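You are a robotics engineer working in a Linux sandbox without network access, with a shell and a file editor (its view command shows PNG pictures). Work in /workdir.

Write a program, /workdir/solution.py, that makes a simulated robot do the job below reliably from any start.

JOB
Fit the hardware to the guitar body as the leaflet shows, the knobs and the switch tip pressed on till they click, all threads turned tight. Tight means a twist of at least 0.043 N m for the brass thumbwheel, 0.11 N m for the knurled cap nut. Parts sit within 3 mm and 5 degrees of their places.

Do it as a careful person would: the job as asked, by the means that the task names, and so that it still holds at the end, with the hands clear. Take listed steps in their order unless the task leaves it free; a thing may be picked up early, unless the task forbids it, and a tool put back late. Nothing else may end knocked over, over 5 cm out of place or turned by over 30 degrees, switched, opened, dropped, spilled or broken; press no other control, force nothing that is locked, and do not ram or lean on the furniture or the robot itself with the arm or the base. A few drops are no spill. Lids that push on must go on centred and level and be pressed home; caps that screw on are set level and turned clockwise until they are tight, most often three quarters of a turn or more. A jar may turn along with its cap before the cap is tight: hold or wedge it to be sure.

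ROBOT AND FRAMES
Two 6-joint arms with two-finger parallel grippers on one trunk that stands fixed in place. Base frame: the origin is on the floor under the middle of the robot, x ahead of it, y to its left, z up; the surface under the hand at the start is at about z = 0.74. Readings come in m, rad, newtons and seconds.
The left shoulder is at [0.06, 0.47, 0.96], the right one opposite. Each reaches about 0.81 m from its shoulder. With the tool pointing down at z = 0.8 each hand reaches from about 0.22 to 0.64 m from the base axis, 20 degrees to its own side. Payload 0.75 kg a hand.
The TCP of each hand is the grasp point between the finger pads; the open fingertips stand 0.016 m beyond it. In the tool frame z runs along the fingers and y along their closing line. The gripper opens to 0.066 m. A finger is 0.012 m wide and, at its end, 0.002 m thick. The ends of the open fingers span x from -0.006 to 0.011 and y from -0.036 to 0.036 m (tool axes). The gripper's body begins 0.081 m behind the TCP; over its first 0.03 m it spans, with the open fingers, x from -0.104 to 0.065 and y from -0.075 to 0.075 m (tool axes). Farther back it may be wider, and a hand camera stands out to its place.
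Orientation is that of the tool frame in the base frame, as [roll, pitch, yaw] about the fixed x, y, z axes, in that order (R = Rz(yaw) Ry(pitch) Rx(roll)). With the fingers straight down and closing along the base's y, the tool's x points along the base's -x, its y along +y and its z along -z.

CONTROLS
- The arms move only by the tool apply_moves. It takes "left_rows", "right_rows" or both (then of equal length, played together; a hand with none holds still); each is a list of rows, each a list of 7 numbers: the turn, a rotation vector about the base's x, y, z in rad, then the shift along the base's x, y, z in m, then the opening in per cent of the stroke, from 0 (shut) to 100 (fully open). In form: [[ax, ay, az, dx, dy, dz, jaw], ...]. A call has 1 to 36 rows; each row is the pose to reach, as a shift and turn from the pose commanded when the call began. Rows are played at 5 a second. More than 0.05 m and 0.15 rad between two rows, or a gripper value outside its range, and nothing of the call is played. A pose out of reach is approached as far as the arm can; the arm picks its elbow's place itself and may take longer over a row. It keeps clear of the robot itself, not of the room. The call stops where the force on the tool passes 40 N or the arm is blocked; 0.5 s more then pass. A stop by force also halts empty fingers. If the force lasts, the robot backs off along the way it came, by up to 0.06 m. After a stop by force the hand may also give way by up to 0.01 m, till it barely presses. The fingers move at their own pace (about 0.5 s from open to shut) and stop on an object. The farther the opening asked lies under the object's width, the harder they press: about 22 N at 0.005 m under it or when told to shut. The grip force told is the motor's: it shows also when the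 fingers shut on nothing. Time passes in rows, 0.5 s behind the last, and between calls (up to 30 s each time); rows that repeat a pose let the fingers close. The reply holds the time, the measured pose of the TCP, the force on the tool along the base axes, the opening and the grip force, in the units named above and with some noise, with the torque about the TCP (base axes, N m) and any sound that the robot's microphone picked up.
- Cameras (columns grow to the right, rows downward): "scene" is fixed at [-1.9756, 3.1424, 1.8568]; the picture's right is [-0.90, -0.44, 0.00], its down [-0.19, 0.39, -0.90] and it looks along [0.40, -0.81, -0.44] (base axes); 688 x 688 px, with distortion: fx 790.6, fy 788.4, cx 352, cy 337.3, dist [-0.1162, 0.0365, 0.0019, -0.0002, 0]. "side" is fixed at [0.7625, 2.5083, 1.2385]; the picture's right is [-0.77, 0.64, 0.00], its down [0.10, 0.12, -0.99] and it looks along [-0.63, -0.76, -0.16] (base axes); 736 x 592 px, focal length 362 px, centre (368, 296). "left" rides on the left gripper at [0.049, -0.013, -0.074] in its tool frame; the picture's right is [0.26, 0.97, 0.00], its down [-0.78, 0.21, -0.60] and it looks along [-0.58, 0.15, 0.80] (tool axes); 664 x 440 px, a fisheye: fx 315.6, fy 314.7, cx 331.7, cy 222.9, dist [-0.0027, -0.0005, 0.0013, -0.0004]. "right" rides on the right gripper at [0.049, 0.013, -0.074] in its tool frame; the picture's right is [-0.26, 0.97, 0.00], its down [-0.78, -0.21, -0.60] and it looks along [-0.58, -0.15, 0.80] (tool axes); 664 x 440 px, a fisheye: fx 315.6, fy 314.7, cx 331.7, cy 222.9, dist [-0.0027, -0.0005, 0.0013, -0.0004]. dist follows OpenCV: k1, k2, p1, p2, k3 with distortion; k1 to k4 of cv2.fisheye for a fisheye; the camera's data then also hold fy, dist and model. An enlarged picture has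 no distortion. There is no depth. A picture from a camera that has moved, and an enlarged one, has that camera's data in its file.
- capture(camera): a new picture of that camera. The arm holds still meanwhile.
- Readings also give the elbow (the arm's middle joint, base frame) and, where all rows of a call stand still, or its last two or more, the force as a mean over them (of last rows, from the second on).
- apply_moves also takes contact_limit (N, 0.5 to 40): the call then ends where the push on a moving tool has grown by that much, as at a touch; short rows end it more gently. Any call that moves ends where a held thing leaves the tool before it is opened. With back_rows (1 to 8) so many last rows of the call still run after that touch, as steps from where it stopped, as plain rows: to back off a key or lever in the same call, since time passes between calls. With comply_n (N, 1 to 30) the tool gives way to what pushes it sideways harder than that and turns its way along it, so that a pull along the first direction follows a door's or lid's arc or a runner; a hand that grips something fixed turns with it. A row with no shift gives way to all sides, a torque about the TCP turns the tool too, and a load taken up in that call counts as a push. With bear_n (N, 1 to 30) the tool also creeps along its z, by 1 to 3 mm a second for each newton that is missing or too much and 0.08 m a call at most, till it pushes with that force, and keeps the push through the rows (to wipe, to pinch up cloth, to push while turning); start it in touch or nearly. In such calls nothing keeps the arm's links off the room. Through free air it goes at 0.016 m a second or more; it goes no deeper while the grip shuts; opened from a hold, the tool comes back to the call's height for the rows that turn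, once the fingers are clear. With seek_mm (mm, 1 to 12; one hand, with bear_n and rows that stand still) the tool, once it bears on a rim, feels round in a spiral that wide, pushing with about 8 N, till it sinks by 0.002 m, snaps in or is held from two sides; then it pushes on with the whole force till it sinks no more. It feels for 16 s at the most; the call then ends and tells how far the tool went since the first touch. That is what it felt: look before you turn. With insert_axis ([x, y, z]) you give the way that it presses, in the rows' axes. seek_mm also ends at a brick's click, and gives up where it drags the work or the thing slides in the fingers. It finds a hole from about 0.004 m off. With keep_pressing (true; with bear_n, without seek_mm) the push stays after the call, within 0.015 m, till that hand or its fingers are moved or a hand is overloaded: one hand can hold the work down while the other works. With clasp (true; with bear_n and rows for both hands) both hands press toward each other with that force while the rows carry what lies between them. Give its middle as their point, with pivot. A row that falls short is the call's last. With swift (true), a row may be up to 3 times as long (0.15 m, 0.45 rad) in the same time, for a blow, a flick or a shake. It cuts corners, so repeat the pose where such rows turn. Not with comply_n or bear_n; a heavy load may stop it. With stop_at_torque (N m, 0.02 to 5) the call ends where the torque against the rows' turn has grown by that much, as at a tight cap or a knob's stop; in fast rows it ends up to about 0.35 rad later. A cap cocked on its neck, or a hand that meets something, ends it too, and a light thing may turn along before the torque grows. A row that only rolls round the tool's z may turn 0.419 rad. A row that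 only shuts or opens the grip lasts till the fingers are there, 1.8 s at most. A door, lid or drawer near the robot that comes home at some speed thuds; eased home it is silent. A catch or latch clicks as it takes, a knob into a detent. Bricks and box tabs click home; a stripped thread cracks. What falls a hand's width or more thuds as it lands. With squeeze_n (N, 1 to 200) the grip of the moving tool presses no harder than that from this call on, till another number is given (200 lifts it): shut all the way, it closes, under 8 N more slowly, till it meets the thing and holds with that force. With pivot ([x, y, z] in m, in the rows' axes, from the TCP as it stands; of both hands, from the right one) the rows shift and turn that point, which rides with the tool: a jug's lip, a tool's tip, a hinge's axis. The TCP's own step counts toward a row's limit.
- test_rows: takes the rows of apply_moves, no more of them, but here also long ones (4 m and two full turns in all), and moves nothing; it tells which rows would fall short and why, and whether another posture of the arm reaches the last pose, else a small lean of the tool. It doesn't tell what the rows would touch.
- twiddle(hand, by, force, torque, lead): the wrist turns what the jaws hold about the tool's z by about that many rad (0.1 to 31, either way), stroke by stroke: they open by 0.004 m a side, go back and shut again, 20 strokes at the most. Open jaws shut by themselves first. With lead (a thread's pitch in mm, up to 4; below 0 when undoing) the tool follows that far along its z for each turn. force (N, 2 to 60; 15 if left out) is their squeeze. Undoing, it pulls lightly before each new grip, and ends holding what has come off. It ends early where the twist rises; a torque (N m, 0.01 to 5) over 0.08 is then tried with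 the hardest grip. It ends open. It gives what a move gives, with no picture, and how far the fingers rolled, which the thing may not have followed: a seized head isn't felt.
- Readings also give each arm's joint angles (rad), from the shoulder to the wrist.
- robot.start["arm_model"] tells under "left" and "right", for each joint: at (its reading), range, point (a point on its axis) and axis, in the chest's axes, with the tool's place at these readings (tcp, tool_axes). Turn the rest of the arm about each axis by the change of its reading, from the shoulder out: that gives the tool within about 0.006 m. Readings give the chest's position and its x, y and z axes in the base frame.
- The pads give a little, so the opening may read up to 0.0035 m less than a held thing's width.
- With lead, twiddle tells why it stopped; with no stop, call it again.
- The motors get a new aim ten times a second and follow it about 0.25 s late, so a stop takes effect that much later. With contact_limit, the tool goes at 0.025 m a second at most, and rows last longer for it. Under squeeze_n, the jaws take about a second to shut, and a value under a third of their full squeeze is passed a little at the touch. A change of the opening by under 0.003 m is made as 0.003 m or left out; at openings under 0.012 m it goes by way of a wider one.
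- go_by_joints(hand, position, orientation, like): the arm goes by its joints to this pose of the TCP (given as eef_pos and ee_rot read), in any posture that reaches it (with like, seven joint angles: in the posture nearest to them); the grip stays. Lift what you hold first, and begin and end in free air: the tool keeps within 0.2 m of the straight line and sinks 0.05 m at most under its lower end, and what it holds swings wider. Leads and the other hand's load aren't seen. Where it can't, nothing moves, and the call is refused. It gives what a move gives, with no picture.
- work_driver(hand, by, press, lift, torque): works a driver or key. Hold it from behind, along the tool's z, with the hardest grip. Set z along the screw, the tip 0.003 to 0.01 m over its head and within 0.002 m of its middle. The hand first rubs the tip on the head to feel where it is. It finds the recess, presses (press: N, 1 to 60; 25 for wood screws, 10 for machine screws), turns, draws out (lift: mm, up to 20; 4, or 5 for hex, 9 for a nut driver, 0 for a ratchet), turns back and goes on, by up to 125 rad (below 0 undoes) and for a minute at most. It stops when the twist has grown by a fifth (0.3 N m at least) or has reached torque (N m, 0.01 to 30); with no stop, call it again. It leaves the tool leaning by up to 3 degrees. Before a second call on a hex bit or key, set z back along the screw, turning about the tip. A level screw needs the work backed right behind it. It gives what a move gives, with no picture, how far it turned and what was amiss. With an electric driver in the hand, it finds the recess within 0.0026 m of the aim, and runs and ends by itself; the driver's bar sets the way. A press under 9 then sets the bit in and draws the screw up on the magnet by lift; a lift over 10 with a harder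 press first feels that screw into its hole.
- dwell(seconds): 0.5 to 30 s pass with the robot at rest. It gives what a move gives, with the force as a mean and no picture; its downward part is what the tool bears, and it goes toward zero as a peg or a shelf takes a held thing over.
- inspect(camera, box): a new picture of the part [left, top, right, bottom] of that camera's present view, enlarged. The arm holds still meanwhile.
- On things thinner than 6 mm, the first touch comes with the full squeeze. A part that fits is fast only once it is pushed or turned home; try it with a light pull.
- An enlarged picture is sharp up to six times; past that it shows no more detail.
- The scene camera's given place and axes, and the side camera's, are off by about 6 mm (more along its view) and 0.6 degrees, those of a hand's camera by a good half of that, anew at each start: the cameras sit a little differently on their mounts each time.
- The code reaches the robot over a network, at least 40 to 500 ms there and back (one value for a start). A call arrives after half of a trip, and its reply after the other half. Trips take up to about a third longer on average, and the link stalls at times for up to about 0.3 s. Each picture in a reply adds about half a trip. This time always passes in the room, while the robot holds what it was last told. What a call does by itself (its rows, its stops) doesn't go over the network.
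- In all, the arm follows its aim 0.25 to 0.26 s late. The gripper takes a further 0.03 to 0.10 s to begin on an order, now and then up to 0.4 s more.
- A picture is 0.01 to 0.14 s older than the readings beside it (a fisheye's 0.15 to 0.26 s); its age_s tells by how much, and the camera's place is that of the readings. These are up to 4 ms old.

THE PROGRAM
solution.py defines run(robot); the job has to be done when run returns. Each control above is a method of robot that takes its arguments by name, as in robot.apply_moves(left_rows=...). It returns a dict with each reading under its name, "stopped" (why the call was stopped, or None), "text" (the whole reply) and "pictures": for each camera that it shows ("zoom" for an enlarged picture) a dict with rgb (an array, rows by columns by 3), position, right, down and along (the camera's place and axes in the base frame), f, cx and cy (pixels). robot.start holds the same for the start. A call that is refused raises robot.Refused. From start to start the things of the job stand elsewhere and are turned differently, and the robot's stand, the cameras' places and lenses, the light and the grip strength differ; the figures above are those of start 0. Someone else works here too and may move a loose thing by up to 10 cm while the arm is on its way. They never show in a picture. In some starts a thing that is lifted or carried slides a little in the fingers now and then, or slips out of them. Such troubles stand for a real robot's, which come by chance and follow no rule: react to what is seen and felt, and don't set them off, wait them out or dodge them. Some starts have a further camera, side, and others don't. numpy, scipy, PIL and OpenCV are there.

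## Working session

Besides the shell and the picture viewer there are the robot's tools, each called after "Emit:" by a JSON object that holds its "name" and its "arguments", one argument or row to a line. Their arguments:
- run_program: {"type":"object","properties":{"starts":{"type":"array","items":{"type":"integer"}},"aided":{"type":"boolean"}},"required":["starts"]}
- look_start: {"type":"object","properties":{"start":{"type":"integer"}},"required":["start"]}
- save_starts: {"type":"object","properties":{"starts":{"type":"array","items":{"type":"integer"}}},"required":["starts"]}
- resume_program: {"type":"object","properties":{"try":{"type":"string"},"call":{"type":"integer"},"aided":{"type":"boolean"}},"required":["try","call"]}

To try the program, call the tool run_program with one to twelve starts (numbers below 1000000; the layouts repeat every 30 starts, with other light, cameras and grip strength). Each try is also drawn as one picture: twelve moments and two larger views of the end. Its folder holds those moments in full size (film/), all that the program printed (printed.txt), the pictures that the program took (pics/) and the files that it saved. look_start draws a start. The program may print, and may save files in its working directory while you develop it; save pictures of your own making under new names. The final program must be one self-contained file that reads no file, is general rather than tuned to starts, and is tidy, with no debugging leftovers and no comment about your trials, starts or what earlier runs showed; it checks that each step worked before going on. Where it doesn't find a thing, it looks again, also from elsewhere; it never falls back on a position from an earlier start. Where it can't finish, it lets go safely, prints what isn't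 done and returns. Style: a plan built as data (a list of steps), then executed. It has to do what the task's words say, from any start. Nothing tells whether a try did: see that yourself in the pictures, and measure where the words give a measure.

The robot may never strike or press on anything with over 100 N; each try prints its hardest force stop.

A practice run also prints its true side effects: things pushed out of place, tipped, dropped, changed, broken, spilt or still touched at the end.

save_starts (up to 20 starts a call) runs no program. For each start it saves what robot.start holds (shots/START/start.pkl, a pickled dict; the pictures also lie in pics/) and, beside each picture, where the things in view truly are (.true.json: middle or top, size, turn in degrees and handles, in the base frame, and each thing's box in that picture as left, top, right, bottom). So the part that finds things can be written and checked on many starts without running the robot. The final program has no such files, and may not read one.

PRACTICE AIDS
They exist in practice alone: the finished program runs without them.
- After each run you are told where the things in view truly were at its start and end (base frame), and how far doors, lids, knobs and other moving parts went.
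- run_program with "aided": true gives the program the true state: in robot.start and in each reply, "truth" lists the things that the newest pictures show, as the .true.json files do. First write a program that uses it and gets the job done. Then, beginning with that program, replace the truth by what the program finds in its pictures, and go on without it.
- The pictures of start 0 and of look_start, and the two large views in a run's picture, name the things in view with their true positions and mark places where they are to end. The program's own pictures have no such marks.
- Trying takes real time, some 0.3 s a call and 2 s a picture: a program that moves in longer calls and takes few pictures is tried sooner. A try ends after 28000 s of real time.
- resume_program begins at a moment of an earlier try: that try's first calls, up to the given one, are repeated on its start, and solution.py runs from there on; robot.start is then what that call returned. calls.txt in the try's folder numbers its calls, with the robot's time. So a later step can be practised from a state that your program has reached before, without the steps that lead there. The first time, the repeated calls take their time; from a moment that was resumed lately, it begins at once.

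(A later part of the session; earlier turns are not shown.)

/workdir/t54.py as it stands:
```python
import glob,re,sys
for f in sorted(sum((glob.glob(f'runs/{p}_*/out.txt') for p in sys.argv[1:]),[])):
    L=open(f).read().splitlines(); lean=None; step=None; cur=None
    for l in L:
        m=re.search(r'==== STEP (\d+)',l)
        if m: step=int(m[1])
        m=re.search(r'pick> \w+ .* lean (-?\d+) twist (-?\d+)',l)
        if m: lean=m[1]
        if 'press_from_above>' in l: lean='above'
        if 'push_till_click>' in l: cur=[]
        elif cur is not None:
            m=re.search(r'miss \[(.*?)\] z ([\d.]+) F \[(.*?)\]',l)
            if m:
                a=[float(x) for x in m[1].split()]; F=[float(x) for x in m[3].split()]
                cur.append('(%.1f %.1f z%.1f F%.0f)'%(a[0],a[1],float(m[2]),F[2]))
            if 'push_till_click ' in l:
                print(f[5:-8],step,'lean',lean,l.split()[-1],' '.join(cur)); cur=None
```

```bash
cd /workdir && cat dev/fake.py
```

```text
"""planner smoke test: perfect kinematics and perception"""
exec(open('/workdir/dev/util.py').read())
import types, traceback
LAY=pickle.load(open('/workdir/layouts.pkl','rb'))
START=pickle.load(open('/workdir/shots/0/start.pkl','rb'))
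KN={'brass thumbwheel':WHEEL,'knurled cap nut':NUT,'control knob':KNOB,'switch tip':TIP,'bridge':BRIDGE,'stop tailpiece':TAILPIECE,'cream pickup':CREAM_PICKUP,'black pickup':BLACK_PICKUP}
def layout(n,rng):
    parts=[];G=(.568,-.014);board=None
    for t in LAY[n]:
        c=np.array(t['centre'])
        if t['name']=='guitar body': G=c[:2]
        if t['name']=='peg board': board=flat_pose(c[0],c[1],.74,np.radians(t['yaw']+90))
        k=KN.get(t['name'])
        if k:
            R=turn(Z*np.radians(t['yaw']+90))
            if t['tilt']: R=turn(Z*rng.uniform(0,6.28))@turn(Y*np.radians(90 if t['tilt']>80 else t['tilt']))
            parts.append(Part(k,k.resting(c,R,t['foot_top_z'][0])))
    for k,cnt in((WHEEL,2),(NUT,2),(KNOB,2),(TIP,1)):
        while sum(p.kind is k for p in parts)<cnt: parts.append(Part(k,flat_pose(rng.uniform(.35,.68),rng.uniform(-.58,-.54),.74)))
    return parts,np.array([G[0],G[1]-.018,0]),board
class Fake:
    class Refused(Exception): pass
    def __init__(s,parts,place,board):
        s.y0=place[1]; s.start=START; s.parts,s.place,s.board=parts,place,board; s.t=0; s.n=0; s.events=[]
        s.arm={h:Arm(s,h) for h in('left','right')}; s.held={h:None for h in s.arm}; s.cmd={h:a.reading for h,a in s.arm.items()}; s.turned={}; s.heard=''; s.pinned=None
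    def reply(s,stopped=None):
        r=dict(stopped=stopped,text=s.heard,clock=s.t); s.heard=''; s.n+=1; s.t+=.8
        for h,a in s.arm.items():
            T=a.chain.forward(a.joints)
            r.update({h+'_eef_pos':T[:3,3],h+'_ee_rot':Rotation.from_matrix(T[:3,:3]).as_euler('xyz'),h+'_joint angles':np.insert(a.joints,2,0),h+'_gripper_width':a.width,h+'_ft_force':np.zeros(3),h+'_torque':np.zeros(3)})
        return r
    def setj(s,h,q,check=True):
        a=s.arm[h]; old=a.tool; dq=q[5]-a.joints[5]; a.joints=q; H=s.held[h]
        if isinstance(H,Part):
            H.frame=a.tool@inverse(old)@H.frame; s.turned[id(H)]=s.turned.get(id(H),0)+dq*s.onpin(H)
            if H.kind in(KNOB,TIP) and s.onpin(H) and H.frame[2,3]<.782+(.0034 if H.kind is KNOB else .0136): s.heard='heard: snap'
        elif H=='post':
            g=Tracker.frame_at(s.place); p=carry(g,HANDLE.place)[:2]; d=(a.tool-old)[:2,3]; l=p-g[:2,3]
            yaw=s.place[2]+(l[0]*d[1]-l[1]*d[0])/SWING_AREA; g=flat_pose(*(p+d),0,yaw)@pose(-HANDLE.place); s.place=np.r_[g[:2,3],yaw]; s.H=None
        if H!='post':
            if s.H is None: s.H=s.scene().heights()
            P=carry(a.tool,BODY_POINTS); pen=(s.H[cells_of(P)]-P[:,2]).max()
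            if pen>0: s.events.append('body hits %.0f'%(pen*1000))
            if check:
                P=carry(a.tool,finger_points(a.width))
                if isinstance(H,Part): P=np.vstack([P,H.solid])
                pen=(s.H[cells_of(P)]-P[:,2]).max()
                if pen>-.005: s.events.append('travel hits %.0f'%(pen*1000))
    H=None
    def scene(s):
        tr=Tracker([]); tr.place=s.place; sc=Scene(tr); sc.board=s.board; sc.loose=[p for p in s.parts if p not in s.held.values()]
        sc.foreign=(GRID_X<.176)|(GRID_Y<s.y0-.61)|(GRID_Y>.59)|((GRID_X>.75)&(abs(GRID_Y)<.21)); return sc
    def onpin(s,p):
        return any(norm((carry(Tracker.frame_at(s.place),q.place)-p.middle)[:2])<.004 for q in PINS.values()) and p.frame[2,3]<.782+.0245
    def go_by_joints(s,hand,position,orientation,like):
        a=s.arm[hand]; T=pose(position,Rotation.from_euler('xyz',orientation).as_matrix()); q,m=a.chain.solve(T,np.array(like)[MOVING_JOINTS]); assert m<1e-3
        q0=a.joints
        for u in np.linspace(0,1,12)[1:]: s.setj(hand,q0+u*(q-q0))
        s.cmd[hand]=T; s.t+=1.5; return s.reply()
    def apply_moves(s,left_rows=None,right_rows=None,stop_at_torque=None):
        h='left' if left_rows else 'right'; rows=np.array(left_rows or right_rows); a=s.arm[h]; c0=s.cmd[h]; assert 0<len(rows)<=36
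        for r in rows:
            T=nudged(c0,np.r_[r[3:6],r[:3]]); d=difference(T,s.cmd[h]); assert norm(d[:3])<=.05 and norm(d[3:])<=.419 and 0<=r[6]<=100.0
            s.cmd[h]=T; H=s.held[h]; s.t+=.2
            q,m=a.chain.solve(T,a.joints)
            if m>.003: s.events.append('row short %.3f'%m)
            if not a.chain.allows(q,-.01): s.events.append('limit %s'%q)
            if abs(q-a.joints)[3]>.7: s.events.append('whirl %.1f'%(q-a.joints)[3])
            if isinstance(H,Part) and H.kind is NUT and s.turned.get(id(H),0)>3 and T[2,3]>a.chain.forward(a.joints)[2,3]+.0005: continue
            s.setj(h,q,False); s.jaw(h,r[6]/100*STROKE)
            if stop_at_torque and isinstance(H,Part) and s.turned[id(H)]>25: s.cmd[h]=a.chain.forward(a.joints); return s.reply('torque')
        return s.reply()
    def jaw(s,h,w):
        a=s.arm[h]; H=s.held[h]; pad=carry(a.tool,(PAD_X,0,.011))
        if H is not None:
            if w>a.width:
                s.held[h]=None; a.width=w; s.H=None
                if isinstance(H,Part):
                    G=Tracker.frame_at(s.place)
                    for st in PLAN:
                        if st.kind is H.kind and norm((carry(G,st.seat[:3,3])-H.frame[:3,3])[:2])<.004: H.frame=G@st.seat; return
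                    up=H.frame[2,2]
                    if H.kind.round: R=np.eye(3) if up>.85 else turn(X*np.pi) if up<-.85 else turn_onto(H.frame[:3,2],H.frame[:3,2]*(1,1,0))@H.frame[:3,:3]
                    else: R=turn(Z*yaw_of(H.frame))
                    drop=H.solid[:,2].min()-.74; H.frame=H.kind.resting(H.middle,R,.74); s.events.append('put %s %.0f,%.0f'%(H.kind.name,*(H.middle[:2]*1000))+(' drop %.0f'%(drop*1000) if abs(drop)>.003 else '')+(' tilt %.0f'%np.degrees(H.tilt) if H.tilt>.1 else ''))
            return
        if w==0:
            for p in s.parts:
                q=carry(inverse(p.frame),pad)
                if (abs(q-p.kind.middle)<np.array([p.kind.half_length,p.kind.half_width,p.kind.height/2])+.003).all():
                    s.held[h]=p; a.width=p.width-.001; s.H=None
                    if not s.onpin(p) and not p.kind.round: p.frame=a.tool@Grasp(0,0).held(p,a.tool).frame
                    return
            if norm((carry(Tracker.frame_at(s.place),HANDLE.place)-pad)[:2])<.006: s.held[h]='post'; a.width=.004; return
        a.width=w
    def dwell(s,seconds): return s.reply()
F=None
Arm.aim=lambda a,j,d:a.chain.forward(j)
Arm.look=lambda a,p=None:types.SimpleNamespace(blockers=[],camera=a.camera)
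cloth_tone=lambda p:0; calibrate_mount=lambda p,m,w:(m,None)
def _obs(t,a,p,g=None): t.place=F.place.copy(); return t.guitar
Tracker.observe=_obs
def _sg(b): b.wide_picture(b.view(b.arm,*SEARCH_VIEWS[0])); _obs(b.tracker,0,0)
Bench.search_guitar=_sg
def _upd(sc,pics,complete=False):
    t=F.scene(); sc.board,sc.foreign=t.board,t.foreign; G=Tracker.frame_at(F.place)
    sc.loose=[Part(p.kind,flat_pose(*p.middle[:2],.74,yaw_of(p.frame))) for p in t.loose if not any(norm((carry(G,f.middle)-p.middle))<.004 for f in sc.tracker.fitted)]
Scene.update=_upd
def near(g,r=.015):
    p=min((p for p in F.parts if p.kind.name==g.kind.name),key=lambda p:norm((p.middle-g.middle)[:2]))
    return Part(p.kind,p.frame.copy(),float(norm((p.middle-g.middle)[:2])<r))
readings=lambda pic,g,fl,r:[near(g)]; agreed=lambda pics,pool:pool[0]; slid=lambda pic,p,*a:p; refined=lambda pic,p,*a,**k:near(p); in_hand=lambda pic,p,t:near(p)
_rake=Bench.rake
def rake(b,part,tool):
    p=min(F.parts,key=lambda q:norm(q.middle-part.middle)); c=carry(tool,FINGER_BACK); d=-unit(tool[:3,2]*(1,1,0))*RAKE_WAY*.8/10; F.events.append('rake '+p.kind.name)
    for _ in range(10):
        l=c-p.middle; a=(l[0]*d[1]-l[1]*d[0])/(l[:2]@l[:2]+p.kind.half_length**2/3); p.frame=pose(c+d,turn(Z*a))@pose(-c)@p.frame; c=c+d
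    F.H=None; _rake(b,part,tool)
Bench.rake=rake
def trial(n,edit=None):
    global F, print
    import builtins
    rng=np.random.default_rng(n); parts,place,board=layout(n%30,rng)
    if edit: edit(parts,rng)
    F=Fake(parts,place,board); said=[]; print=lambda *a:said.append(' '.join(a)); t0=time.time()
    try: run(F)
    except Exception: said.append(traceback.format_exc()[-900:])
    print=builtins.print
    if os.environ.get('V'): print('\n'.join(said))
    ev=[e for i,e in enumerate(F.events) if i==0 or e.split()[:2]!=F.events[i-1].split()[:2] or e.startswith('put')]
    print(n,'t%.0f n%d cpu%.0f yaw%.0f'%(F.t,F.n,time.time()-t0,np.degrees(F.place[2])),'; '.join(ev)[:260],'||',[s for s in said if not s.startswith(('done','NOT'))][:2],flush=True)
if __name__=='__main__':
    for n in sys.argv[1:]: trial(int(n))
```

```bash
cd /workdir && sed -i 's/^Arm.aim=lambda a,j,d:a.chain.forward(j)/Arm.aim=lambda a,j,d:a.chain.forward(j); STIFFNESS=STIFFNESS*1e6/' dev/fake.py && OMP_NUM_THREADS=1 timeout 200 python3 dev/fake.py 3 | tail -3
```

```text
3 t765 n418 cpu19 yaw-32 put knob 430,-444 || []
```

Emit:
{"name": "run_program", "arguments": {
  "starts": [25,18,15,22,28,9,17,24],
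  "aided": true
}}

```text
start 25: the program ran to its end; ended at 388 s after 215 calls; force stops 0; side effects: none; picture: runs/022_start25/film.png
truly, at the start (base frame, m): cream pickup middle [0.572, 0.256, 0.753], turned 19.0 degrees; black pickup middle [0.291, 0.347, 0.753], turned 2.0 degrees; bridge middle [0.464, 0.285, 0.747], turned -107.0 degrees; stop tailpiece middle [0.319, 0.132, 0.747], turned -54.0 degrees; brass thumbwheel middle [0.461, -0.279, 0.759], turned 102.0 degrees; brass thumbwheel middle [0.47, -0.323, 0.759], turned 102.0 degrees; knurled cap nut middle [0.661, -0.422, 0.747], turned -73.0 degrees; knurled cap nut middle [0.388, -0.138, 0.747], turned 53.0 degrees; control knob middle [0.623, -0.309, 0.748], turned -7.0 degrees; control knob middle [0.679, -0.465, 0.748], turned -160.0 degrees; switch tip middle [0.419, -0.368, 0.748], turned -5.0 degrees; guitar body middle [0.568, -0.014, 0.773], turned -90.0 degrees; peg board middle [0.499, -0.317, 0.75], turned -78.0 degrees
truly, at the end (base frame, m): cream pickup middle [0.572, 0.256, 0.753], turned 19.0 degrees; black pickup middle [0.291, 0.347, 0.753], turned 2.0 degrees; bridge middle [0.464, 0.285, 0.747], turned -107.0 degrees; stop tailpiece middle [0.425, 0.404, 0.747], turned -100.0 degrees; brass thumbwheel middle [0.47, -0.323, 0.759], turned 102.0 degrees; knurled cap nut middle [0.661, -0.422, 0.747], turned -73.0 degrees; knurled cap nut middle [0.41, -0.427, 0.747], turned 14.0 degrees; control knob middle [0.264, 0.002, 0.794], turned 44.0 degrees; control knob middle [0.236, -0.057, 0.794], turned -80.0 degrees; switch tip middle [0.316, 0.041, 0.804], turned 48.0 degrees; peg board middle [0.499, -0.317, 0.75], turned -78.0 degrees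; pole piece middle [0.225, 0.673, 0.758], turned 90.0 degrees; pole piece middle [0.225, 0.701, 0.758], turned 90.0 degrees; wound coil middle [0.31, 0.705, 0.747], turned -86.0 degrees; pickup cover middle [0.4, 0.7, 0.752], turned -93.0 degrees; drilled block middle [0.225, 0.715, 0.747], turned -90.0 degrees
 | left 0 | cpu 44 rss 240

start 18: the program ran to its end; ended at 362 s after 237 calls; force stops 0; side effects: none; picture: runs/022_start18/film.png
truly, at the start (base frame, m): cream pickup middle [0.461, 0.202, 0.753], turned -97.0 degrees; black pickup middle [0.524, 0.373, 0.753], turned -9.0 degrees; bridge middle [0.454, 0.28, 0.747], turned -98.0 degrees; stop tailpiece middle [0.683, 0.215, 0.747], turned -81.0 degrees; brass thumbwheel middle [0.486, -0.375, 0.759], turned 92.0 degrees; brass thumbwheel middle [0.488, -0.42, 0.759], turned 92.0 degrees; knurled cap nut middle [0.607, -0.375, 0.747], turned -173.0 degrees; knurled cap nut middle [0.364, -0.356, 0.747], turned 43.0 degrees; control knob middle [0.646, -0.427, 0.748], turned -95.0 degrees; control knob middle [0.747, -0.408, 0.748], turned -135.0 degrees; switch tip middle [0.67, -0.298, 0.748], turned 130.0 degrees; guitar body middle [0.568, -0.064, 0.773], turned -90.0 degrees; peg board middle [0.518, -0.419, 0.75], turned -88.0 degrees
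truly, at the end (base frame, m): cream pickup middle [0.42, 0.399, 0.753], turned -101.0 degrees; black pickup middle [0.524, 0.373, 0.753], turned -9.0 degrees; bridge middle [0.454, 0.28, 0.747], turned -98.0 degrees; stop tailpiece middle [0.683, 0.215, 0.747], turned -81.0 degrees; brass thumbwheel middle [0.486, -0.375, 0.759], turned 92.0 degrees; brass thumbwheel middle [0.488, -0.42, 0.759], turned 92.0 degrees; control knob middle [0.274, 0.002, 0.794], turned -28.0 degrees; control knob middle [0.242, -0.055, 0.794], turned -82.0 degrees; switch tip middle [0.329, 0.037, 0.804], turned 166.0 degrees; pole piece middle [0.225, 0.623, 0.758], turned 90.0 degrees; pole piece middle [0.225, 0.651, 0.758], turned 90.0 degrees; peg board middle [0.518, -0.419, 0.75], turned -88.0 degrees; wound coil middle [0.31, 0.655, 0.747], turned -86.0 degrees; drilled block middle [0.225, 0.665, 0.747], turned -90.0 degrees; pickup cover middle [0.4, 0.65, 0.752], turned -93.0 degrees; pole piece middle [0.225, 0.707, 0.758], turned 90.0 degrees
knob onto the second shaft: the knob slipped out of the fingers | left 0 | cpu 48 rss 242

start 15: the program ran to its end; ended at 256 s after 190 calls; force stops 0; side effects: none; picture: runs/022_start15/film.png
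truly, at the start (base frame, m): cream pickup middle [0.346, 0.413, 0.753], turned 13.0 degrees; black pickup middle [0.642, 0.339, 0.753], turned 58.0 degrees; bridge middle [0.721, 0.251, 0.747], turned -109.0 degrees; stop tailpiece middle [0.443, 0.35, 0.747], turned 123.0 degrees; brass thumbwheel middle [0.496, -0.277, 0.759], turned 99.0 degrees; brass thumbwheel middle [0.503, -0.321, 0.759], turned 99.0 degrees; knurled cap nut middle [0.67, -0.319, 0.747], turned 2.0 degrees; knurled cap nut middle [0.369, -0.383, 0.747], turned -5.0 degrees; control knob middle [0.413, -0.259, 0.748], turned -73.0 degrees; control knob middle [0.638, -0.45, 0.748], turned -91.0 degrees; switch tip middle [0.363, -0.27, 0.748], turned -121.0 degrees; guitar body middle [0.568, -0.014, 0.773], turned -90.0 degrees; peg board middle [0.533, -0.317, 0.75], turned -81.0 degrees
truly, at the end (base frame, m): cream pickup middle [0.346, 0.413, 0.753], turned 13.0 degrees; black pickup middle [0.642, 0.339, 0.753], turned 58.0 degrees; bridge middle [0.721, 0.251, 0.747], turned -109.0 degrees; stop tailpiece middle [0.443, 0.35, 0.747], turned 123.0 degrees; knurled cap nut middle [0.67, -0.319, 0.747], turned 2.0 degrees; control knob middle [0.269, -0.011, 0.794], turned -44.0 degrees; control knob middle [0.243, -0.071, 0.794], turned -25.0 degrees; switch tip middle [0.32, 0.029, 0.804], turned -125.0 degrees; pole piece middle [0.225, 0.673, 0.758], turned 90.0 degrees; peg board middle [0.533, -0.317, 0.75], turned -81.0 degrees; pole piece middle [0.225, 0.701, 0.758], turned 90.0 degrees; wound coil middle [0.31, 0.705, 0.747], turned -86.0 degrees; pickup cover middle [0.4, 0.7, 0.752], turned -93.0 degrees; drilled block middle [0.225, 0.715, 0.747], turned -90.0 degrees
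 | left 0 | cpu 46 rss 237

start 22: the program ran to its end; ended at 306 s after 216 calls; force stops 0; side effects: none; picture: runs/022_start22/film.png
truly, at the start (base frame, m): cream pickup middle [0.424, 0.337, 0.753], turned -63.0 degrees; black pickup middle [0.554, 0.419, 0.753], turned 88.0 degrees; bridge middle [0.55, 0.221, 0.747], turned 77.0 degrees; stop tailpiece middle [0.658, 0.343, 0.747], turned 22.0 degrees; brass thumbwheel middle [0.396, -0.295, 0.759], turned 103.0 degrees; brass thumbwheel middle [0.406, -0.339, 0.759], turned 103.0 degrees; knurled cap nut middle [0.389, -0.179, 0.747], turned -112.0 degrees; knurled cap nut middle [0.668, -0.302, 0.747], turned 117.0 degrees; control knob middle [0.741, -0.298, 0.748], turned -8.0 degrees; control knob middle [0.578, -0.366, 0.748], turned -105.0 degrees; switch tip middle [0.466, -0.449, 0.748], turned -92.0 degrees; peg board middle [0.435, -0.332, 0.75], turned -77.0 degrees; guitar body middle [0.568, -0.014, 0.773], turned -90.0 degrees
truly, at the end (base frame, m): cream pickup middle [0.424, 0.337, 0.753], turned -63.0 degrees; black pickup middle [0.554, 0.419, 0.753], turned 88.0 degrees; bridge middle [0.55, 0.221, 0.747], turned 77.0 degrees; stop tailpiece middle [0.658, 0.343, 0.747], turned 22.0 degrees; brass thumbwheel middle [0.396, -0.295, 0.759], turned 103.0 degrees; brass thumbwheel middle [0.406, -0.339, 0.759], turned 103.0 degrees; knurled cap nut middle [0.405, -0.466, 0.747], turned -157.0 degrees; knurled cap nut middle [0.668, -0.302, 0.747], turned 117.0 degrees; control knob middle [0.253, -0.064, 0.794], turned 101.0 degrees; control knob middle [0.278, -0.004, 0.794], turned -51.0 degrees; switch tip middle [0.329, 0.037, 0.804], turned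 -35.0 degrees; peg board middle [0.435, -0.332, 0.75], turned -77.0 degrees; pole piece middle [0.225, 0.673, 0.758], turned 90.0 degrees; pole piece middle [0.225, 0.701, 0.758], turned 90.0 degrees; wound coil middle [0.31, 0.705, 0.747], turned -86.0 degrees; pickup cover middle [0.4, 0.7, 0.752], turned -93.0 degrees
 | left 0 | cpu 36 rss 241

start 28: the program ran to its end; ended at 302 s after 192 calls; force stops 0; side effects: none; picture: runs/022_start28/film.png
truly, at the start (base frame, m): cream pickup middle [0.405, 0.454, 0.753], turned -78.0 degrees; black pickup middle [0.33, 0.074, 0.753], turned 177.0 degrees; bridge middle [0.656, 0.34, 0.747], turned 21.0 degrees; stop tailpiece middle [0.512, 0.241, 0.747], turned -91.0 degrees; brass thumbwheel middle [0.447, -0.268, 0.759], turned 80.0 degrees; brass thumbwheel middle [0.439, -0.313, 0.759], turned 80.0 degrees; knurled cap nut middle [0.391, -0.351, 0.747], turned 95.0 degrees; knurled cap nut middle [0.583, -0.405, 0.747], turned -1.0 degrees; control knob middle [0.367, -0.35, 0.748], turned 122.0 degrees; control knob middle [0.655, -0.336, 0.748], turned 55.0 degrees; peg board middle [0.469, -0.318, 0.75], turned -100.0 degrees; guitar body middle [0.568, -0.014, 0.773], turned -90.0 degrees
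truly, at the end (base frame, m): cream pickup middle [0.405, 0.454, 0.753], turned -78.0 degrees; black pickup middle [0.431, 0.359, 0.753], turned -107.0 degrees; bridge middle [0.656, 0.34, 0.747], turned 21.0 degrees; stop tailpiece middle [0.512, 0.241, 0.747], turned -91.0 degrees; brass thumbwheel middle [0.439, -0.313, 0.759], turned 80.0 degrees; knurled cap nut middle [0.583, -0.405, 0.747], turned -1.0 degrees; control knob middle [0.262, 0.004, 0.794], turned 173.0 degrees; control knob middle [0.234, -0.055, 0.794], turned 112.0 degrees; switch tip middle [0.315, 0.043, 0.805], turned 10.0 degrees; peg board middle [0.469, -0.318, 0.75], turned -100.0 degrees; pole piece middle [0.225, 0.673, 0.758], turned 90.0 degrees; pole piece middle [0.225, 0.701, 0.758], turned 90.0 degrees; wound coil middle [0.31, 0.705, 0.747], turned -86.0 degrees; drilled block middle [0.225, 0.715, 0.747], turned -90.0 degrees; pickup cover middle [0.4, 0.7, 0.752], turned -93.0 degrees; pole piece middle [0.225, 0.757, 0.758], turned 90.0 degrees
 | left 0 | cpu 34 rss 240

start 9: the program ran to its end; ended at 234 s after 184 calls; force stops 0; side effects: none; picture: runs/022_start9/film.png
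truly, at the start (base frame, m): cream pickup middle [0.559, 0.275, 0.753], turned -138.0 degrees; black pickup middle [0.552, 0.414, 0.753], turned -14.0 degrees; bridge middle [0.458, 0.269, 0.747], turned -73.0 degrees; stop tailpiece middle [0.676, 0.412, 0.747], turned -72.0 degrees; brass thumbwheel middle [0.44, -0.296, 0.759], turned 87.0 degrees; brass thumbwheel middle [0.438, -0.341, 0.759], turned 87.0 degrees; knurled cap nut middle [0.585, -0.327, 0.747], turned 133.0 degrees; knurled cap nut middle [0.635, -0.46, 0.747], turned 128.0 degrees; control knob middle [0.635, -0.412, 0.748], turned 151.0 degrees; control knob middle [0.595, -0.267, 0.748], turned 25.0 degrees; switch tip middle [0.376, -0.253, 0.748], turned -114.0 degrees; peg board middle [0.468, -0.343, 0.75], turned -93.0 degrees; guitar body middle [0.568, -0.014, 0.773], turned -90.0 degrees
truly, at the end (base frame, m): cream pickup middle [0.559, 0.275, 0.753], turned -138.0 degrees; black pickup middle [0.552, 0.414, 0.753], turned -14.0 degrees; bridge middle [0.458, 0.269, 0.747], turned -73.0 degrees; stop tailpiece middle [0.676, 0.412, 0.747], turned -72.0 degrees; brass thumbwheel middle [0.44, -0.296, 0.759], turned 87.0 degrees; knurled cap nut middle [0.635, -0.46, 0.747], turned 128.0 degrees; control knob middle [0.248, -0.072, 0.794], turned -151.0 degrees; control knob middle [0.273, -0.012, 0.794], turned 82.0 degrees; switch tip middle [0.324, 0.029, 0.804], turned -102.0 degrees; peg board middle [0.468, -0.343, 0.75], turned -93.0 degrees; pole piece middle [0.225, 0.673, 0.758], turned 90.0 degrees; pole piece middle [0.225, 0.701, 0.758], turned 90.0 degrees; wound coil middle [0.31, 0.705, 0.747], turned -86.0 degrees; pickup cover middle [0.4, 0.7, 0.752],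 turned -93.0 degrees; drilled block middle [0.225, 0.715, 0.747], turned -90.0 degrees; pole piece middle [0.225, 0.757, 0.758], turned 90.0 degrees
 | left 0 | cpu 38 rss 241

start 17: the program ran to its end; ended at 396 s after 247 calls; force stops 0; side effects: none; picture: runs/022_start17/film.png
truly, at the start (base frame, m): cream pickup middle [0.326, 0.136, 0.753], turned -112.0 degrees; black pickup middle [0.373, 0.27, 0.753], turned -113.0 degrees; bridge middle [0.677, 0.268, 0.747], turned 35.0 degrees; stop tailpiece middle [0.528, 0.265, 0.747], turned -98.0 degrees; brass thumbwheel middle [0.371, -0.307, 0.759], turned 111.0 degrees; brass thumbwheel middle [0.387, -0.349, 0.759], turned 111.0 degrees; knurled cap nut middle [0.419, -0.355, 0.757], turned -118.0 degrees; knurled cap nut middle [0.611, -0.426, 0.747], turned -59.0 degrees; control knob middle [0.655, -0.418, 0.748], turned 74.0 degrees; control knob middle [0.579, -0.265, 0.748], turned 57.0 degrees; switch tip middle [0.655, -0.252, 0.748], turned -138.0 degrees; peg board middle [0.415, -0.339, 0.75], turned -69.0 degrees; guitar body middle [0.568, -0.014, 0.773], turned -90.0 degrees
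truly, at the end (base frame, m): cream pickup middle [0.267, 0.198, 0.753], turned -114.0 degrees; black pickup middle [0.373, 0.27, 0.753], turned -113.0 degrees; bridge middle [0.677, 0.268, 0.747], turned 35.0 degrees; stop tailpiece middle [0.528, 0.265, 0.747], turned -98.0 degrees; brass thumbwheel middle [0.371, -0.307, 0.759], turned 111.0 degrees; knurled cap nut middle [0.611, -0.426, 0.747], turned -59.0 degrees; control knob middle [0.246, -0.072, 0.794], turned 145.0 degrees; control knob middle [0.271, -0.012, 0.794], turned 115.0 degrees; switch tip middle [0.322, 0.029, 0.805], turned -81.0 degrees; peg board middle [0.415, -0.339, 0.75], turned -69.0 degrees; wound coil middle [0.31, 0.705, 0.747], turned -86.0 degrees; pickup cover middle [0.4, 0.7, 0.752], turned -93.0 degrees; drilled block middle [0.225, 0.715, 0.747], turned -90.0 degrees
 | left 0 | cpu 76 rss 240

start 24: the program ran to its end; ended at 366 s after 243 calls; force stops 0; side effects: none; picture: runs/022_start24/film.png
truly, at the start (base frame, m): cream pickup middle [0.507, 0.317, 0.753], turned 172.0 degrees; black pickup middle [0.597, 0.481, 0.753], turned -105.0 degrees; bridge middle [0.685, 0.263, 0.747], turned -82.0 degrees; stop tailpiece middle [0.357, 0.342, 0.747], turned 35.0 degrees; brass thumbwheel middle [0.369, -0.315, 0.759], turned 90.0 degrees; brass thumbwheel middle [0.369, -0.36, 0.759], turned 90.0 degrees; knurled cap nut middle [0.379, -0.1, 0.747], turned -131.0 degrees; knurled cap nut middle [0.561, -0.441, 0.747], turned -159.0 degrees; control knob middle [0.662, -0.338, 0.748], turned -67.0 degrees; control knob middle [0.535, -0.282, 0.748], turned 173.0 degrees; switch tip middle [0.444, -0.331, 0.755], turned -36.0 degrees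; peg board middle [0.399, -0.36, 0.75], turned -90.0 degrees; guitar body middle [0.568, -0.014, 0.773], turned -90.0 degrees
truly, at the end (base frame, m): cream pickup middle [0.507, 0.317, 0.753], turned 172.0 degrees; black pickup middle [0.597, 0.481, 0.753], turned -105.0 degrees; bridge middle [0.685, 0.263, 0.747], turned -82.0 degrees; stop tailpiece middle [0.357, 0.342, 0.747], turned 35.0 degrees; brass thumbwheel middle [0.369, -0.315, 0.759], turned 90.0 degrees; knurled cap nut middle [0.421, -0.487, 0.747], turned -177.0 degrees; knurled cap nut middle [0.561, -0.441, 0.747], turned -159.0 degrees; control knob middle [0.251, -0.076, 0.794], turned -12.0 degrees; control knob middle [0.276, -0.016, 0.794], turned -141.0 degrees; switch tip middle [0.326, 0.026, 0.804], turned -130.0 degrees; peg board middle [0.399, -0.36, 0.75], turned -90.0 degrees; pole piece middle [0.225, 0.673, 0.758], turned 90.0 degrees; pole piece middle [0.225, 0.701, 0.758], turned 90.0 degrees; wound coil middle [0.31, 0.705, 0.747], turned -86.0 degrees; pickup cover middle [0.4, 0.7, 0.752], turned -93.0 degrees; drilled block middle [0.225, 0.715, 0.747], turned -90.0 degrees
 | left 0 | cpu 49 rss 241
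```

```bash
cd /workdir; python3 t54.py 022 | cut -c1-200
```

```text
022_start15 10 lean 0 True (-0.1 -0.0 z805.1 F10) (-0.2 -0.1 z804.8 F15) (-0.2 -0.0 z804.0 F18)
022_start15 11 lean 8 True (-0.3 -0.8 z805.4 F12) (-0.5 -0.4 z804.3 F17)
022_start15 12 lean 15 True (0.1 0.1 z820.3 F8) (-0.1 0.1 z819.3 F11) (0.2 0.3 z815.1 F13)
022_start17 10 lean 0 True (-0.4 -0.0 z801.5 F10)
022_start17 11 lean 8 True (-0.1 -0.2 z804.8 F15) (-0.5 0.1 z804.1 F16)
022_start17 12 lean 22 True (0.1 -0.0 z821.6 F6) (0.0 -0.2 z820.5 F11) (-0.1 0.1 z816.3 F11)
022_start18 10 lean 8 True (-0.3 0.2 z804.9 F9) (-0.5 -0.1 z804.3 F15) (-0.8 -0.7 z803.5 F17)
022_start18 11 lean 0 True (-0.5 -0.1 z803.2 F12) (-0.8 -0.4 z802.3 F16)
022_start18 12 lean 29 True (0.0 0.2 z821.0 F9) (0.1 0.3 z816.0 F11)
022_start22 10 lean 0 True (-0.4 -0.9 z805.2 F15) (-0.5 -0.9 z805.1 F16) (0.1 -0.7 z803.4 F17)
022_start22 11 lean 0 True (-0.0 -0.2 z804.4 F14) (-0.1 -0.1 z803.4 F15)
022_start22 12 lean 0 True (-0.3 -0.1 z818.9 F12) (0.0 0.2 z815.2 F10)
022_start24 10 lean 0 True (-0.2 0.1 z803.9 F8) (-0.3 0.0 z803.7 F13) (-0.6 -0.1 z802.8 F18)
022_start24 11 lean 15 True (-0.1 0.1 z806.8 F12) (0.1 0.2 z805.9 F18)
022_start24 12 lean 0 True (-0.0 0.4 z817.3 F10) (-0.2 0.3 z813.0 F10)
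022_start25 10 lean 0 True (0.0 -0.0 z805.8 F11) (-0.1 0.1 z805.4 F15)
022_start25 11 lean 22 True (0.0 -0.0 z807.8 F15) (0.4 0.2 z806.9 F17)
022_start25 12 lean 0 True (-0.4 -0.3 z818.9 F11) (0.1 -0.3 z815.0 F12)
022_start28 10 lean 0 True (-0.1 0.2 z806.4 F10) (-0.1 0.2 z806.2 F14) (-0.1 0.3 z805.1 F19)
022_start28 11 lean 8 True (-0.4 -0.5 z805.8 F12) (-0.3 -0.3 z804.9 F15)
022_start28 12 lean 8 True (0.2 -0.0 z820.3 F8) (0.3 0.2 z815.9 F10)
022_start9 10 lean 0 True (-0.2 -0.0 z805.3 F12) (-0.4 -0.3 z805.1 F16) (-0.2 -0.2 z802.4 F18)
022_start9 11 lean 0 True (-0.5 -0.3 z804.9 F15) (-0.6 -0.4 z803.5 F15)
022_start9 12 lean 0 True (0.1 0.1 z818.1 F10) (-0.0 0.1 z813.6 F12)
```

```bash
cd /workdir && for s in 11 14 15 16 18 19 22 23 25 27 28 9; do echo -n "$s: "; grep "==== STEP" runs/021_start$s/out.txt | awk '{t=$1+0; if(NR>1) printf "%d ", t-p; p=t} END{print ""}'; done; grep -c "insert>" runs/021_start*/out.txt | tr '\n' ' '; echo;  grep -c "line_up>" runs/021_start*/out.txt | tr '\n' ' '; cat src/70_grasp.py
```

```text
11: 73 71 120 129 36 36 190 145 33 36 37 31 
14: 68 102 138 116 34 69 174 145 30 36 37 34 
15: 66 41 111 139 40 50 140 178 29 79 38 35 
16: 66 133 119 122 35 40 153 200 32 64 40 31 
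18: 79 78 163 127 38 65 155 152 93 42 47 68 
19: 65 98 124 123 34 30 143 139 34 32 39 33 
22: 72 81 125 132 39 30 215 308 35 55 44 73 
23: 68 228 127 138 36 37 147 143 36 39 39 35 
25: 94 125 142 147 53 43 230 333 44 42 54 64 
27: 84 157 146 154 47 47 240 252 44 47 64 36 
28: 81 86 156 126 52 49 239 166 40 48 47 38 
9: 65 44 120 118 37 31 143 229 28 32 36 52 
runs/021_start11/out.txt:9 runs/021_start14/out.txt:9 runs/021_start15/out.txt:9 runs/021_start16/out.txt:9 runs/021_start18/out.txt:10 runs/021_start19/out.txt:9 runs/021_start22/out.txt:9 runs/021_start23/out.txt:9 runs/021_start25/out.txt:9 runs/021_start27/out.txt:9 runs/021_start28/out.txt:9 runs/021_start9/out.txt:9 
runs/021_start11/out.txt:12 runs/021_start14/out.txt:11 runs/021_start15/out.txt:11 runs/021_start16/out.txt:11 runs/021_start18/out.txt:12 runs/021_start19/out.txt:11 runs/021_start22/out.txt:11 runs/021_start23/out.txt:11 runs/021_start25/out.txt:11 runs/021_start27/out.txt:11 runs/021_start28/out.txt:11 runs/021_start9/out.txt:11 # ---------------------------------------------------------------- choosing grasps

HOVER = 28 * MM
LEANS = np.array([-37, -25, -15, -8, 0, 8, 15, 22, 29, 36, 43, 50]) * DEG
FINGERTIP_CORNERS = np.array([(-1, 0, 15), (9, 0, 15)]) * MM
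FINGER_BACK = np.array([10.3, 0, 8]) * MM
RAKE_OPENING, RAKE_WAY = 6 * MM, 55 * MM


@dataclass
class Grasp:
    """A lean, an azimuth relative to the part's heading and an offset along it toward the wrist."""
    lean: float
    twist: float
    offset: float = 0.0
    pad_x: float = PAD_X

    def askew(self, part):
        """By how much the closing fingers will turn the part."""
        return 0.0 if part.kind.round and not part.lying else wrap(2 * self.twist) / 2

    def opening(self, part):
        return part.width + 14 * MM + 0.03 * abs(self.askew(part))

    def pinch(self, part):
        along = turn(Z * (part.heading + self.twist - self.askew(part))) @ X
        return part.middle - self.offset * along

    def tool(self, part):
        point, bottom = self.pinch(part), part.solid[:, 2].min()
        if part.lying:
            tips = max(bottom + 1.2 * MM, point[2] - 6 * MM)
        else:
            tips = point[2] - part.kind.middle[2] + part.kind.grip_height
            point[2] = tips + 4 * MM
        tool = leaning(point, self.lean, part.heading + self.twist) @ pose((-self.pad_x, 0, -FINGER_TIP))
        return tool @ pose(Z * (carry(tool, FINGERTIP_CORNERS)[:, 2].min() - tips) / np.cos(self.lean))

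    def held(self, part, tool):
        """The part in the frame of a tool that has shut on it, and so centred it and turned it square."""
        held = part.seen_from(inverse(tool))
        pinch = carry(inverse(tool), self.pinch(part))
        if part.kind.round:
            square = turn_onto(held.frame[:3, 2], held.frame[:3, 2] * (1, 0, 1))
        else:
            across = held.frame[:3, 2 if part.lying else 1]
            square = turn_onto(across, Y * np.sign(across[1]))
        return held.seen_from(pose(pinch * (1, 0, 1), square) @ pose(-pinch))


def grasps_of(part):
    """All grasps of a part, each with a cost that is the higher the less sure it is."""
    if part.kind.round:
        shapes = [(twist, 0, 0) for twist in ((0, np.pi) if part.lying else around(24))]
        shapes += [(end + skew * DEG, 0, 1) for end in (0, np.pi) for skew in (15, -15)] * part.lying
    else:
        shapes = [(end + skew * DEG, offset * MM, offset / 15 + abs(skew) / 12)
                  for end in (0, np.pi) for skew in (0, 15, -15, 30, -30, 42, -42) for offset in (0, 8, 19, 30)]
    return [(cost + abs(lean) * (2 if lean > 0 else 2.5), Grasp(lean, twist, offset))
            for twist, offset, cost in shapes for lean in LEANS]


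class Room:
    """The heights of the things on the table, for trying out poses of a hand."""

    def __init__(self, heights):
        self.heights = np.float32(heights)
        self.for_fingers = grown(self.heights, 2 * MM)
        self.surely_solid = -grown(-self.heights, 2 * MM) - 4 * MM
        self.for_body = grown(self.heights, 10 * MM) + 6 * MM

    def crowding(self, tool, *widths):
        """How many points of the fingers might touch something; infinite if the hand is sure to."""
        body = carry(tool, BODY_POINTS)
        fingers = carry(tool, np.vstack([finger_points(width) for width in widths]))
        if (body[:, 2] < self.for_body[cells_of(body)]).any() or (
                fingers[:, 2] < self.surely_solid[cells_of(fingers)]).any():
            return np.inf
        return np.clip((self.for_fingers[cells_of(fingers)] - fingers[:, 2]) / (3 * MM), 0, 1).sum()

    def hover(self, tool):
        """The lowest pose over a tool pose at which the wide open fingers are clear of everything."""
        lifts = HOVER + np.arange(9) * 8 * MM
        return raised(tool, next((lift for lift in lifts if self.crowding(
            raised(tool, lift - 8 * MM), STROKE, STROKE / 2) < 1), lifts[-1]))

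    def grasps(self, arm, part, failed=(), wanted=lambda grasp: True):
        """The grasps of a part that an arm may reach, best first. failed holds tool poses to shun."""
        ranked = []
        for cost, grasp in grasps_of(part):
            tool = grasp.tool(part) if wanted(grasp) else None
            if tool is not None and arm.spare_reach(tool) > 2 * MM:
                cost += 0.06 * self.crowding(tool, part.width, grasp.opening(part))
                cost += 0.15 * abs(wrap(part.heading + grasp.twist - arm.bearing(part.middle)))
                cost += 0.6 * np.clip(1 - arm.spare_reach(tool) / (12 * MM), 0, 1)
                cost += sum(0.8 for other in failed if norm(difference(other, tool) * (25, 25, 0, 1, 1, 1)) < 0.6)
                ranked.append((cost, grasp))
        return (grasp for cost, grasp in sorted(ranked, key=lambda pair: pair[0])
                if cost < np.inf and arm.reaches(grasp.tool(part)))

    def spins(self, arm, held, seat):
        """The turns about a seat's upright at which an arm can put a held part there, best first."""
        ranked = []
        for spin in around(24 if held.kind.round else 2):
            tool = seat @ flat_pose(0, 0, 0, spin) @ inverse(held.frame)
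            if arm.spare_reach(raised(tool, 15 * MM)) > 6 * MM:
                width = 2 * held.kind.half_width
                cost = 0.2 * self.crowding(raised(tool, 2 * MM), width, width + 8 * MM)
                cost += abs(wrap(np.arctan2(-tool[0, 1], tool[1, 1]) - arm.bearing(seat[:3, 3])))
                ranked.append((cost, spin, tool))
        return (spin for cost, spin, tool in sorted(ranked, key=lambda entry: entry[0])
                if cost < 4 and arm.reaches(tool))

    def spots(self, arm, kind, shunned):
        """Bare places, handy for an arm, where a part can be put down, best first."""
        bare = np.uint8((self.heights < TABLE_Z + MM) & ~shunned)
        space = cv2.distanceTransform(bare, cv2.DIST_L2, 5) * CELL - kind.half_length
        cost = np.hypot(GRID_X - 0.43, GRID_Y + 0.4 * arm.mirror) + 4 * np.maximum(0, 45 * MM - space)
        cost[space < 15 * MM] = np.inf
        for _ in range(6):
            cell = np.unravel_index(cost.argmin(), cost.shape)
            if cost[cell] < np.inf:
                yield np.array([GRID_X[cell], GRID_Y[cell], TABLE_Z])
            cost[np.hypot(GRID_X - GRID_X[cell], GRID_Y - GRID_Y[cell]) < 0.05] = np.inf

    def put_down(self, arm, held, lean, shunned):
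        """A tool pose with the given lean that puts a held part on a bare place, or None."""
        def awkwardness(twist):
            part = held.seen_from(leaning((0, 0, 0), lean, twist))
            if held.kind.round:
                return 0.3 * abs(twist) + part.lying * abs(wrap(part.heading - np.pi))
            return 0.3 * abs(twist) + abs(wrap(2 * part.heading)) / 2

        for spot in self.spots(arm, held.kind, shunned):
            for twist in sorted(np.arange(-6, 7) * 0.4, key=awkwardness):
                rotation = (leaning(spot, lean, arm.bearing(spot) + twist) @ held.frame)[:3, :3]
                tool = held.kind.resting(spot, rotation, TABLE_Z) @ inverse(held.frame)
                tool = raised(tool, max(0, TABLE_Z + MM - carry(tool, FINGERTIP_CORNERS)[:, 2].min()))
                if self.crowding(tool, 2 * held.kind.half_width + 10 * MM) < 1 and arm.reaches(tool, 8 * MM):
                    return tool
        return None

    def rake(self, arm, part):
        """A tool pose with the backs of the fingertips on a part's far edge, to drag it nearer; or None."""
        for lean in LEANS[-4:]:
            for twist in (0, 0.25, -0.25):
                azimuth = arm.bearing(part.middle) + twist
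                ahead, along = turn(Z * azimuth) @ X, part.frame[:3, 0] * (not part.kind.round)
                end = part.middle - along * np.copysign(0.8 * part.kind.half_length, along @ ahead)
                edge = end + ahead * part.width / 2 / max(0.5, norm(np.cross(along, ahead)), part.kind.round)
                tool = leaning((*edge[:2], part.solid[:, 2].max()), lean, azimuth) @ pose(-FINGER_BACK)
                if arm.reaches(tool, 2 * MM) and all(
                        self.crowding(pose(-ahead * way) @ tool, RAKE_OPENING) < 3
                        for way in (0, RAKE_WAY / 2, RAKE_WAY)):
                    return tool
        return None


def righting_lean(part, grasp):
    """The lean at which a grasp puts a part down a quarter turn nearer to upright, if it can."""
    if not part.kind.round or part.tilt < 50 * DEG:
        return None
    swing = np.sign(np.cos(grasp.twist)) if part.lying else -np.sign(grasp.lean)
    lean = np.clip(grasp.lean + swing * np.pi / 2, LEANS[0], LEANS[-1])
    return lean if abs(lean - grasp.lean) > 75 * DEG else None
```

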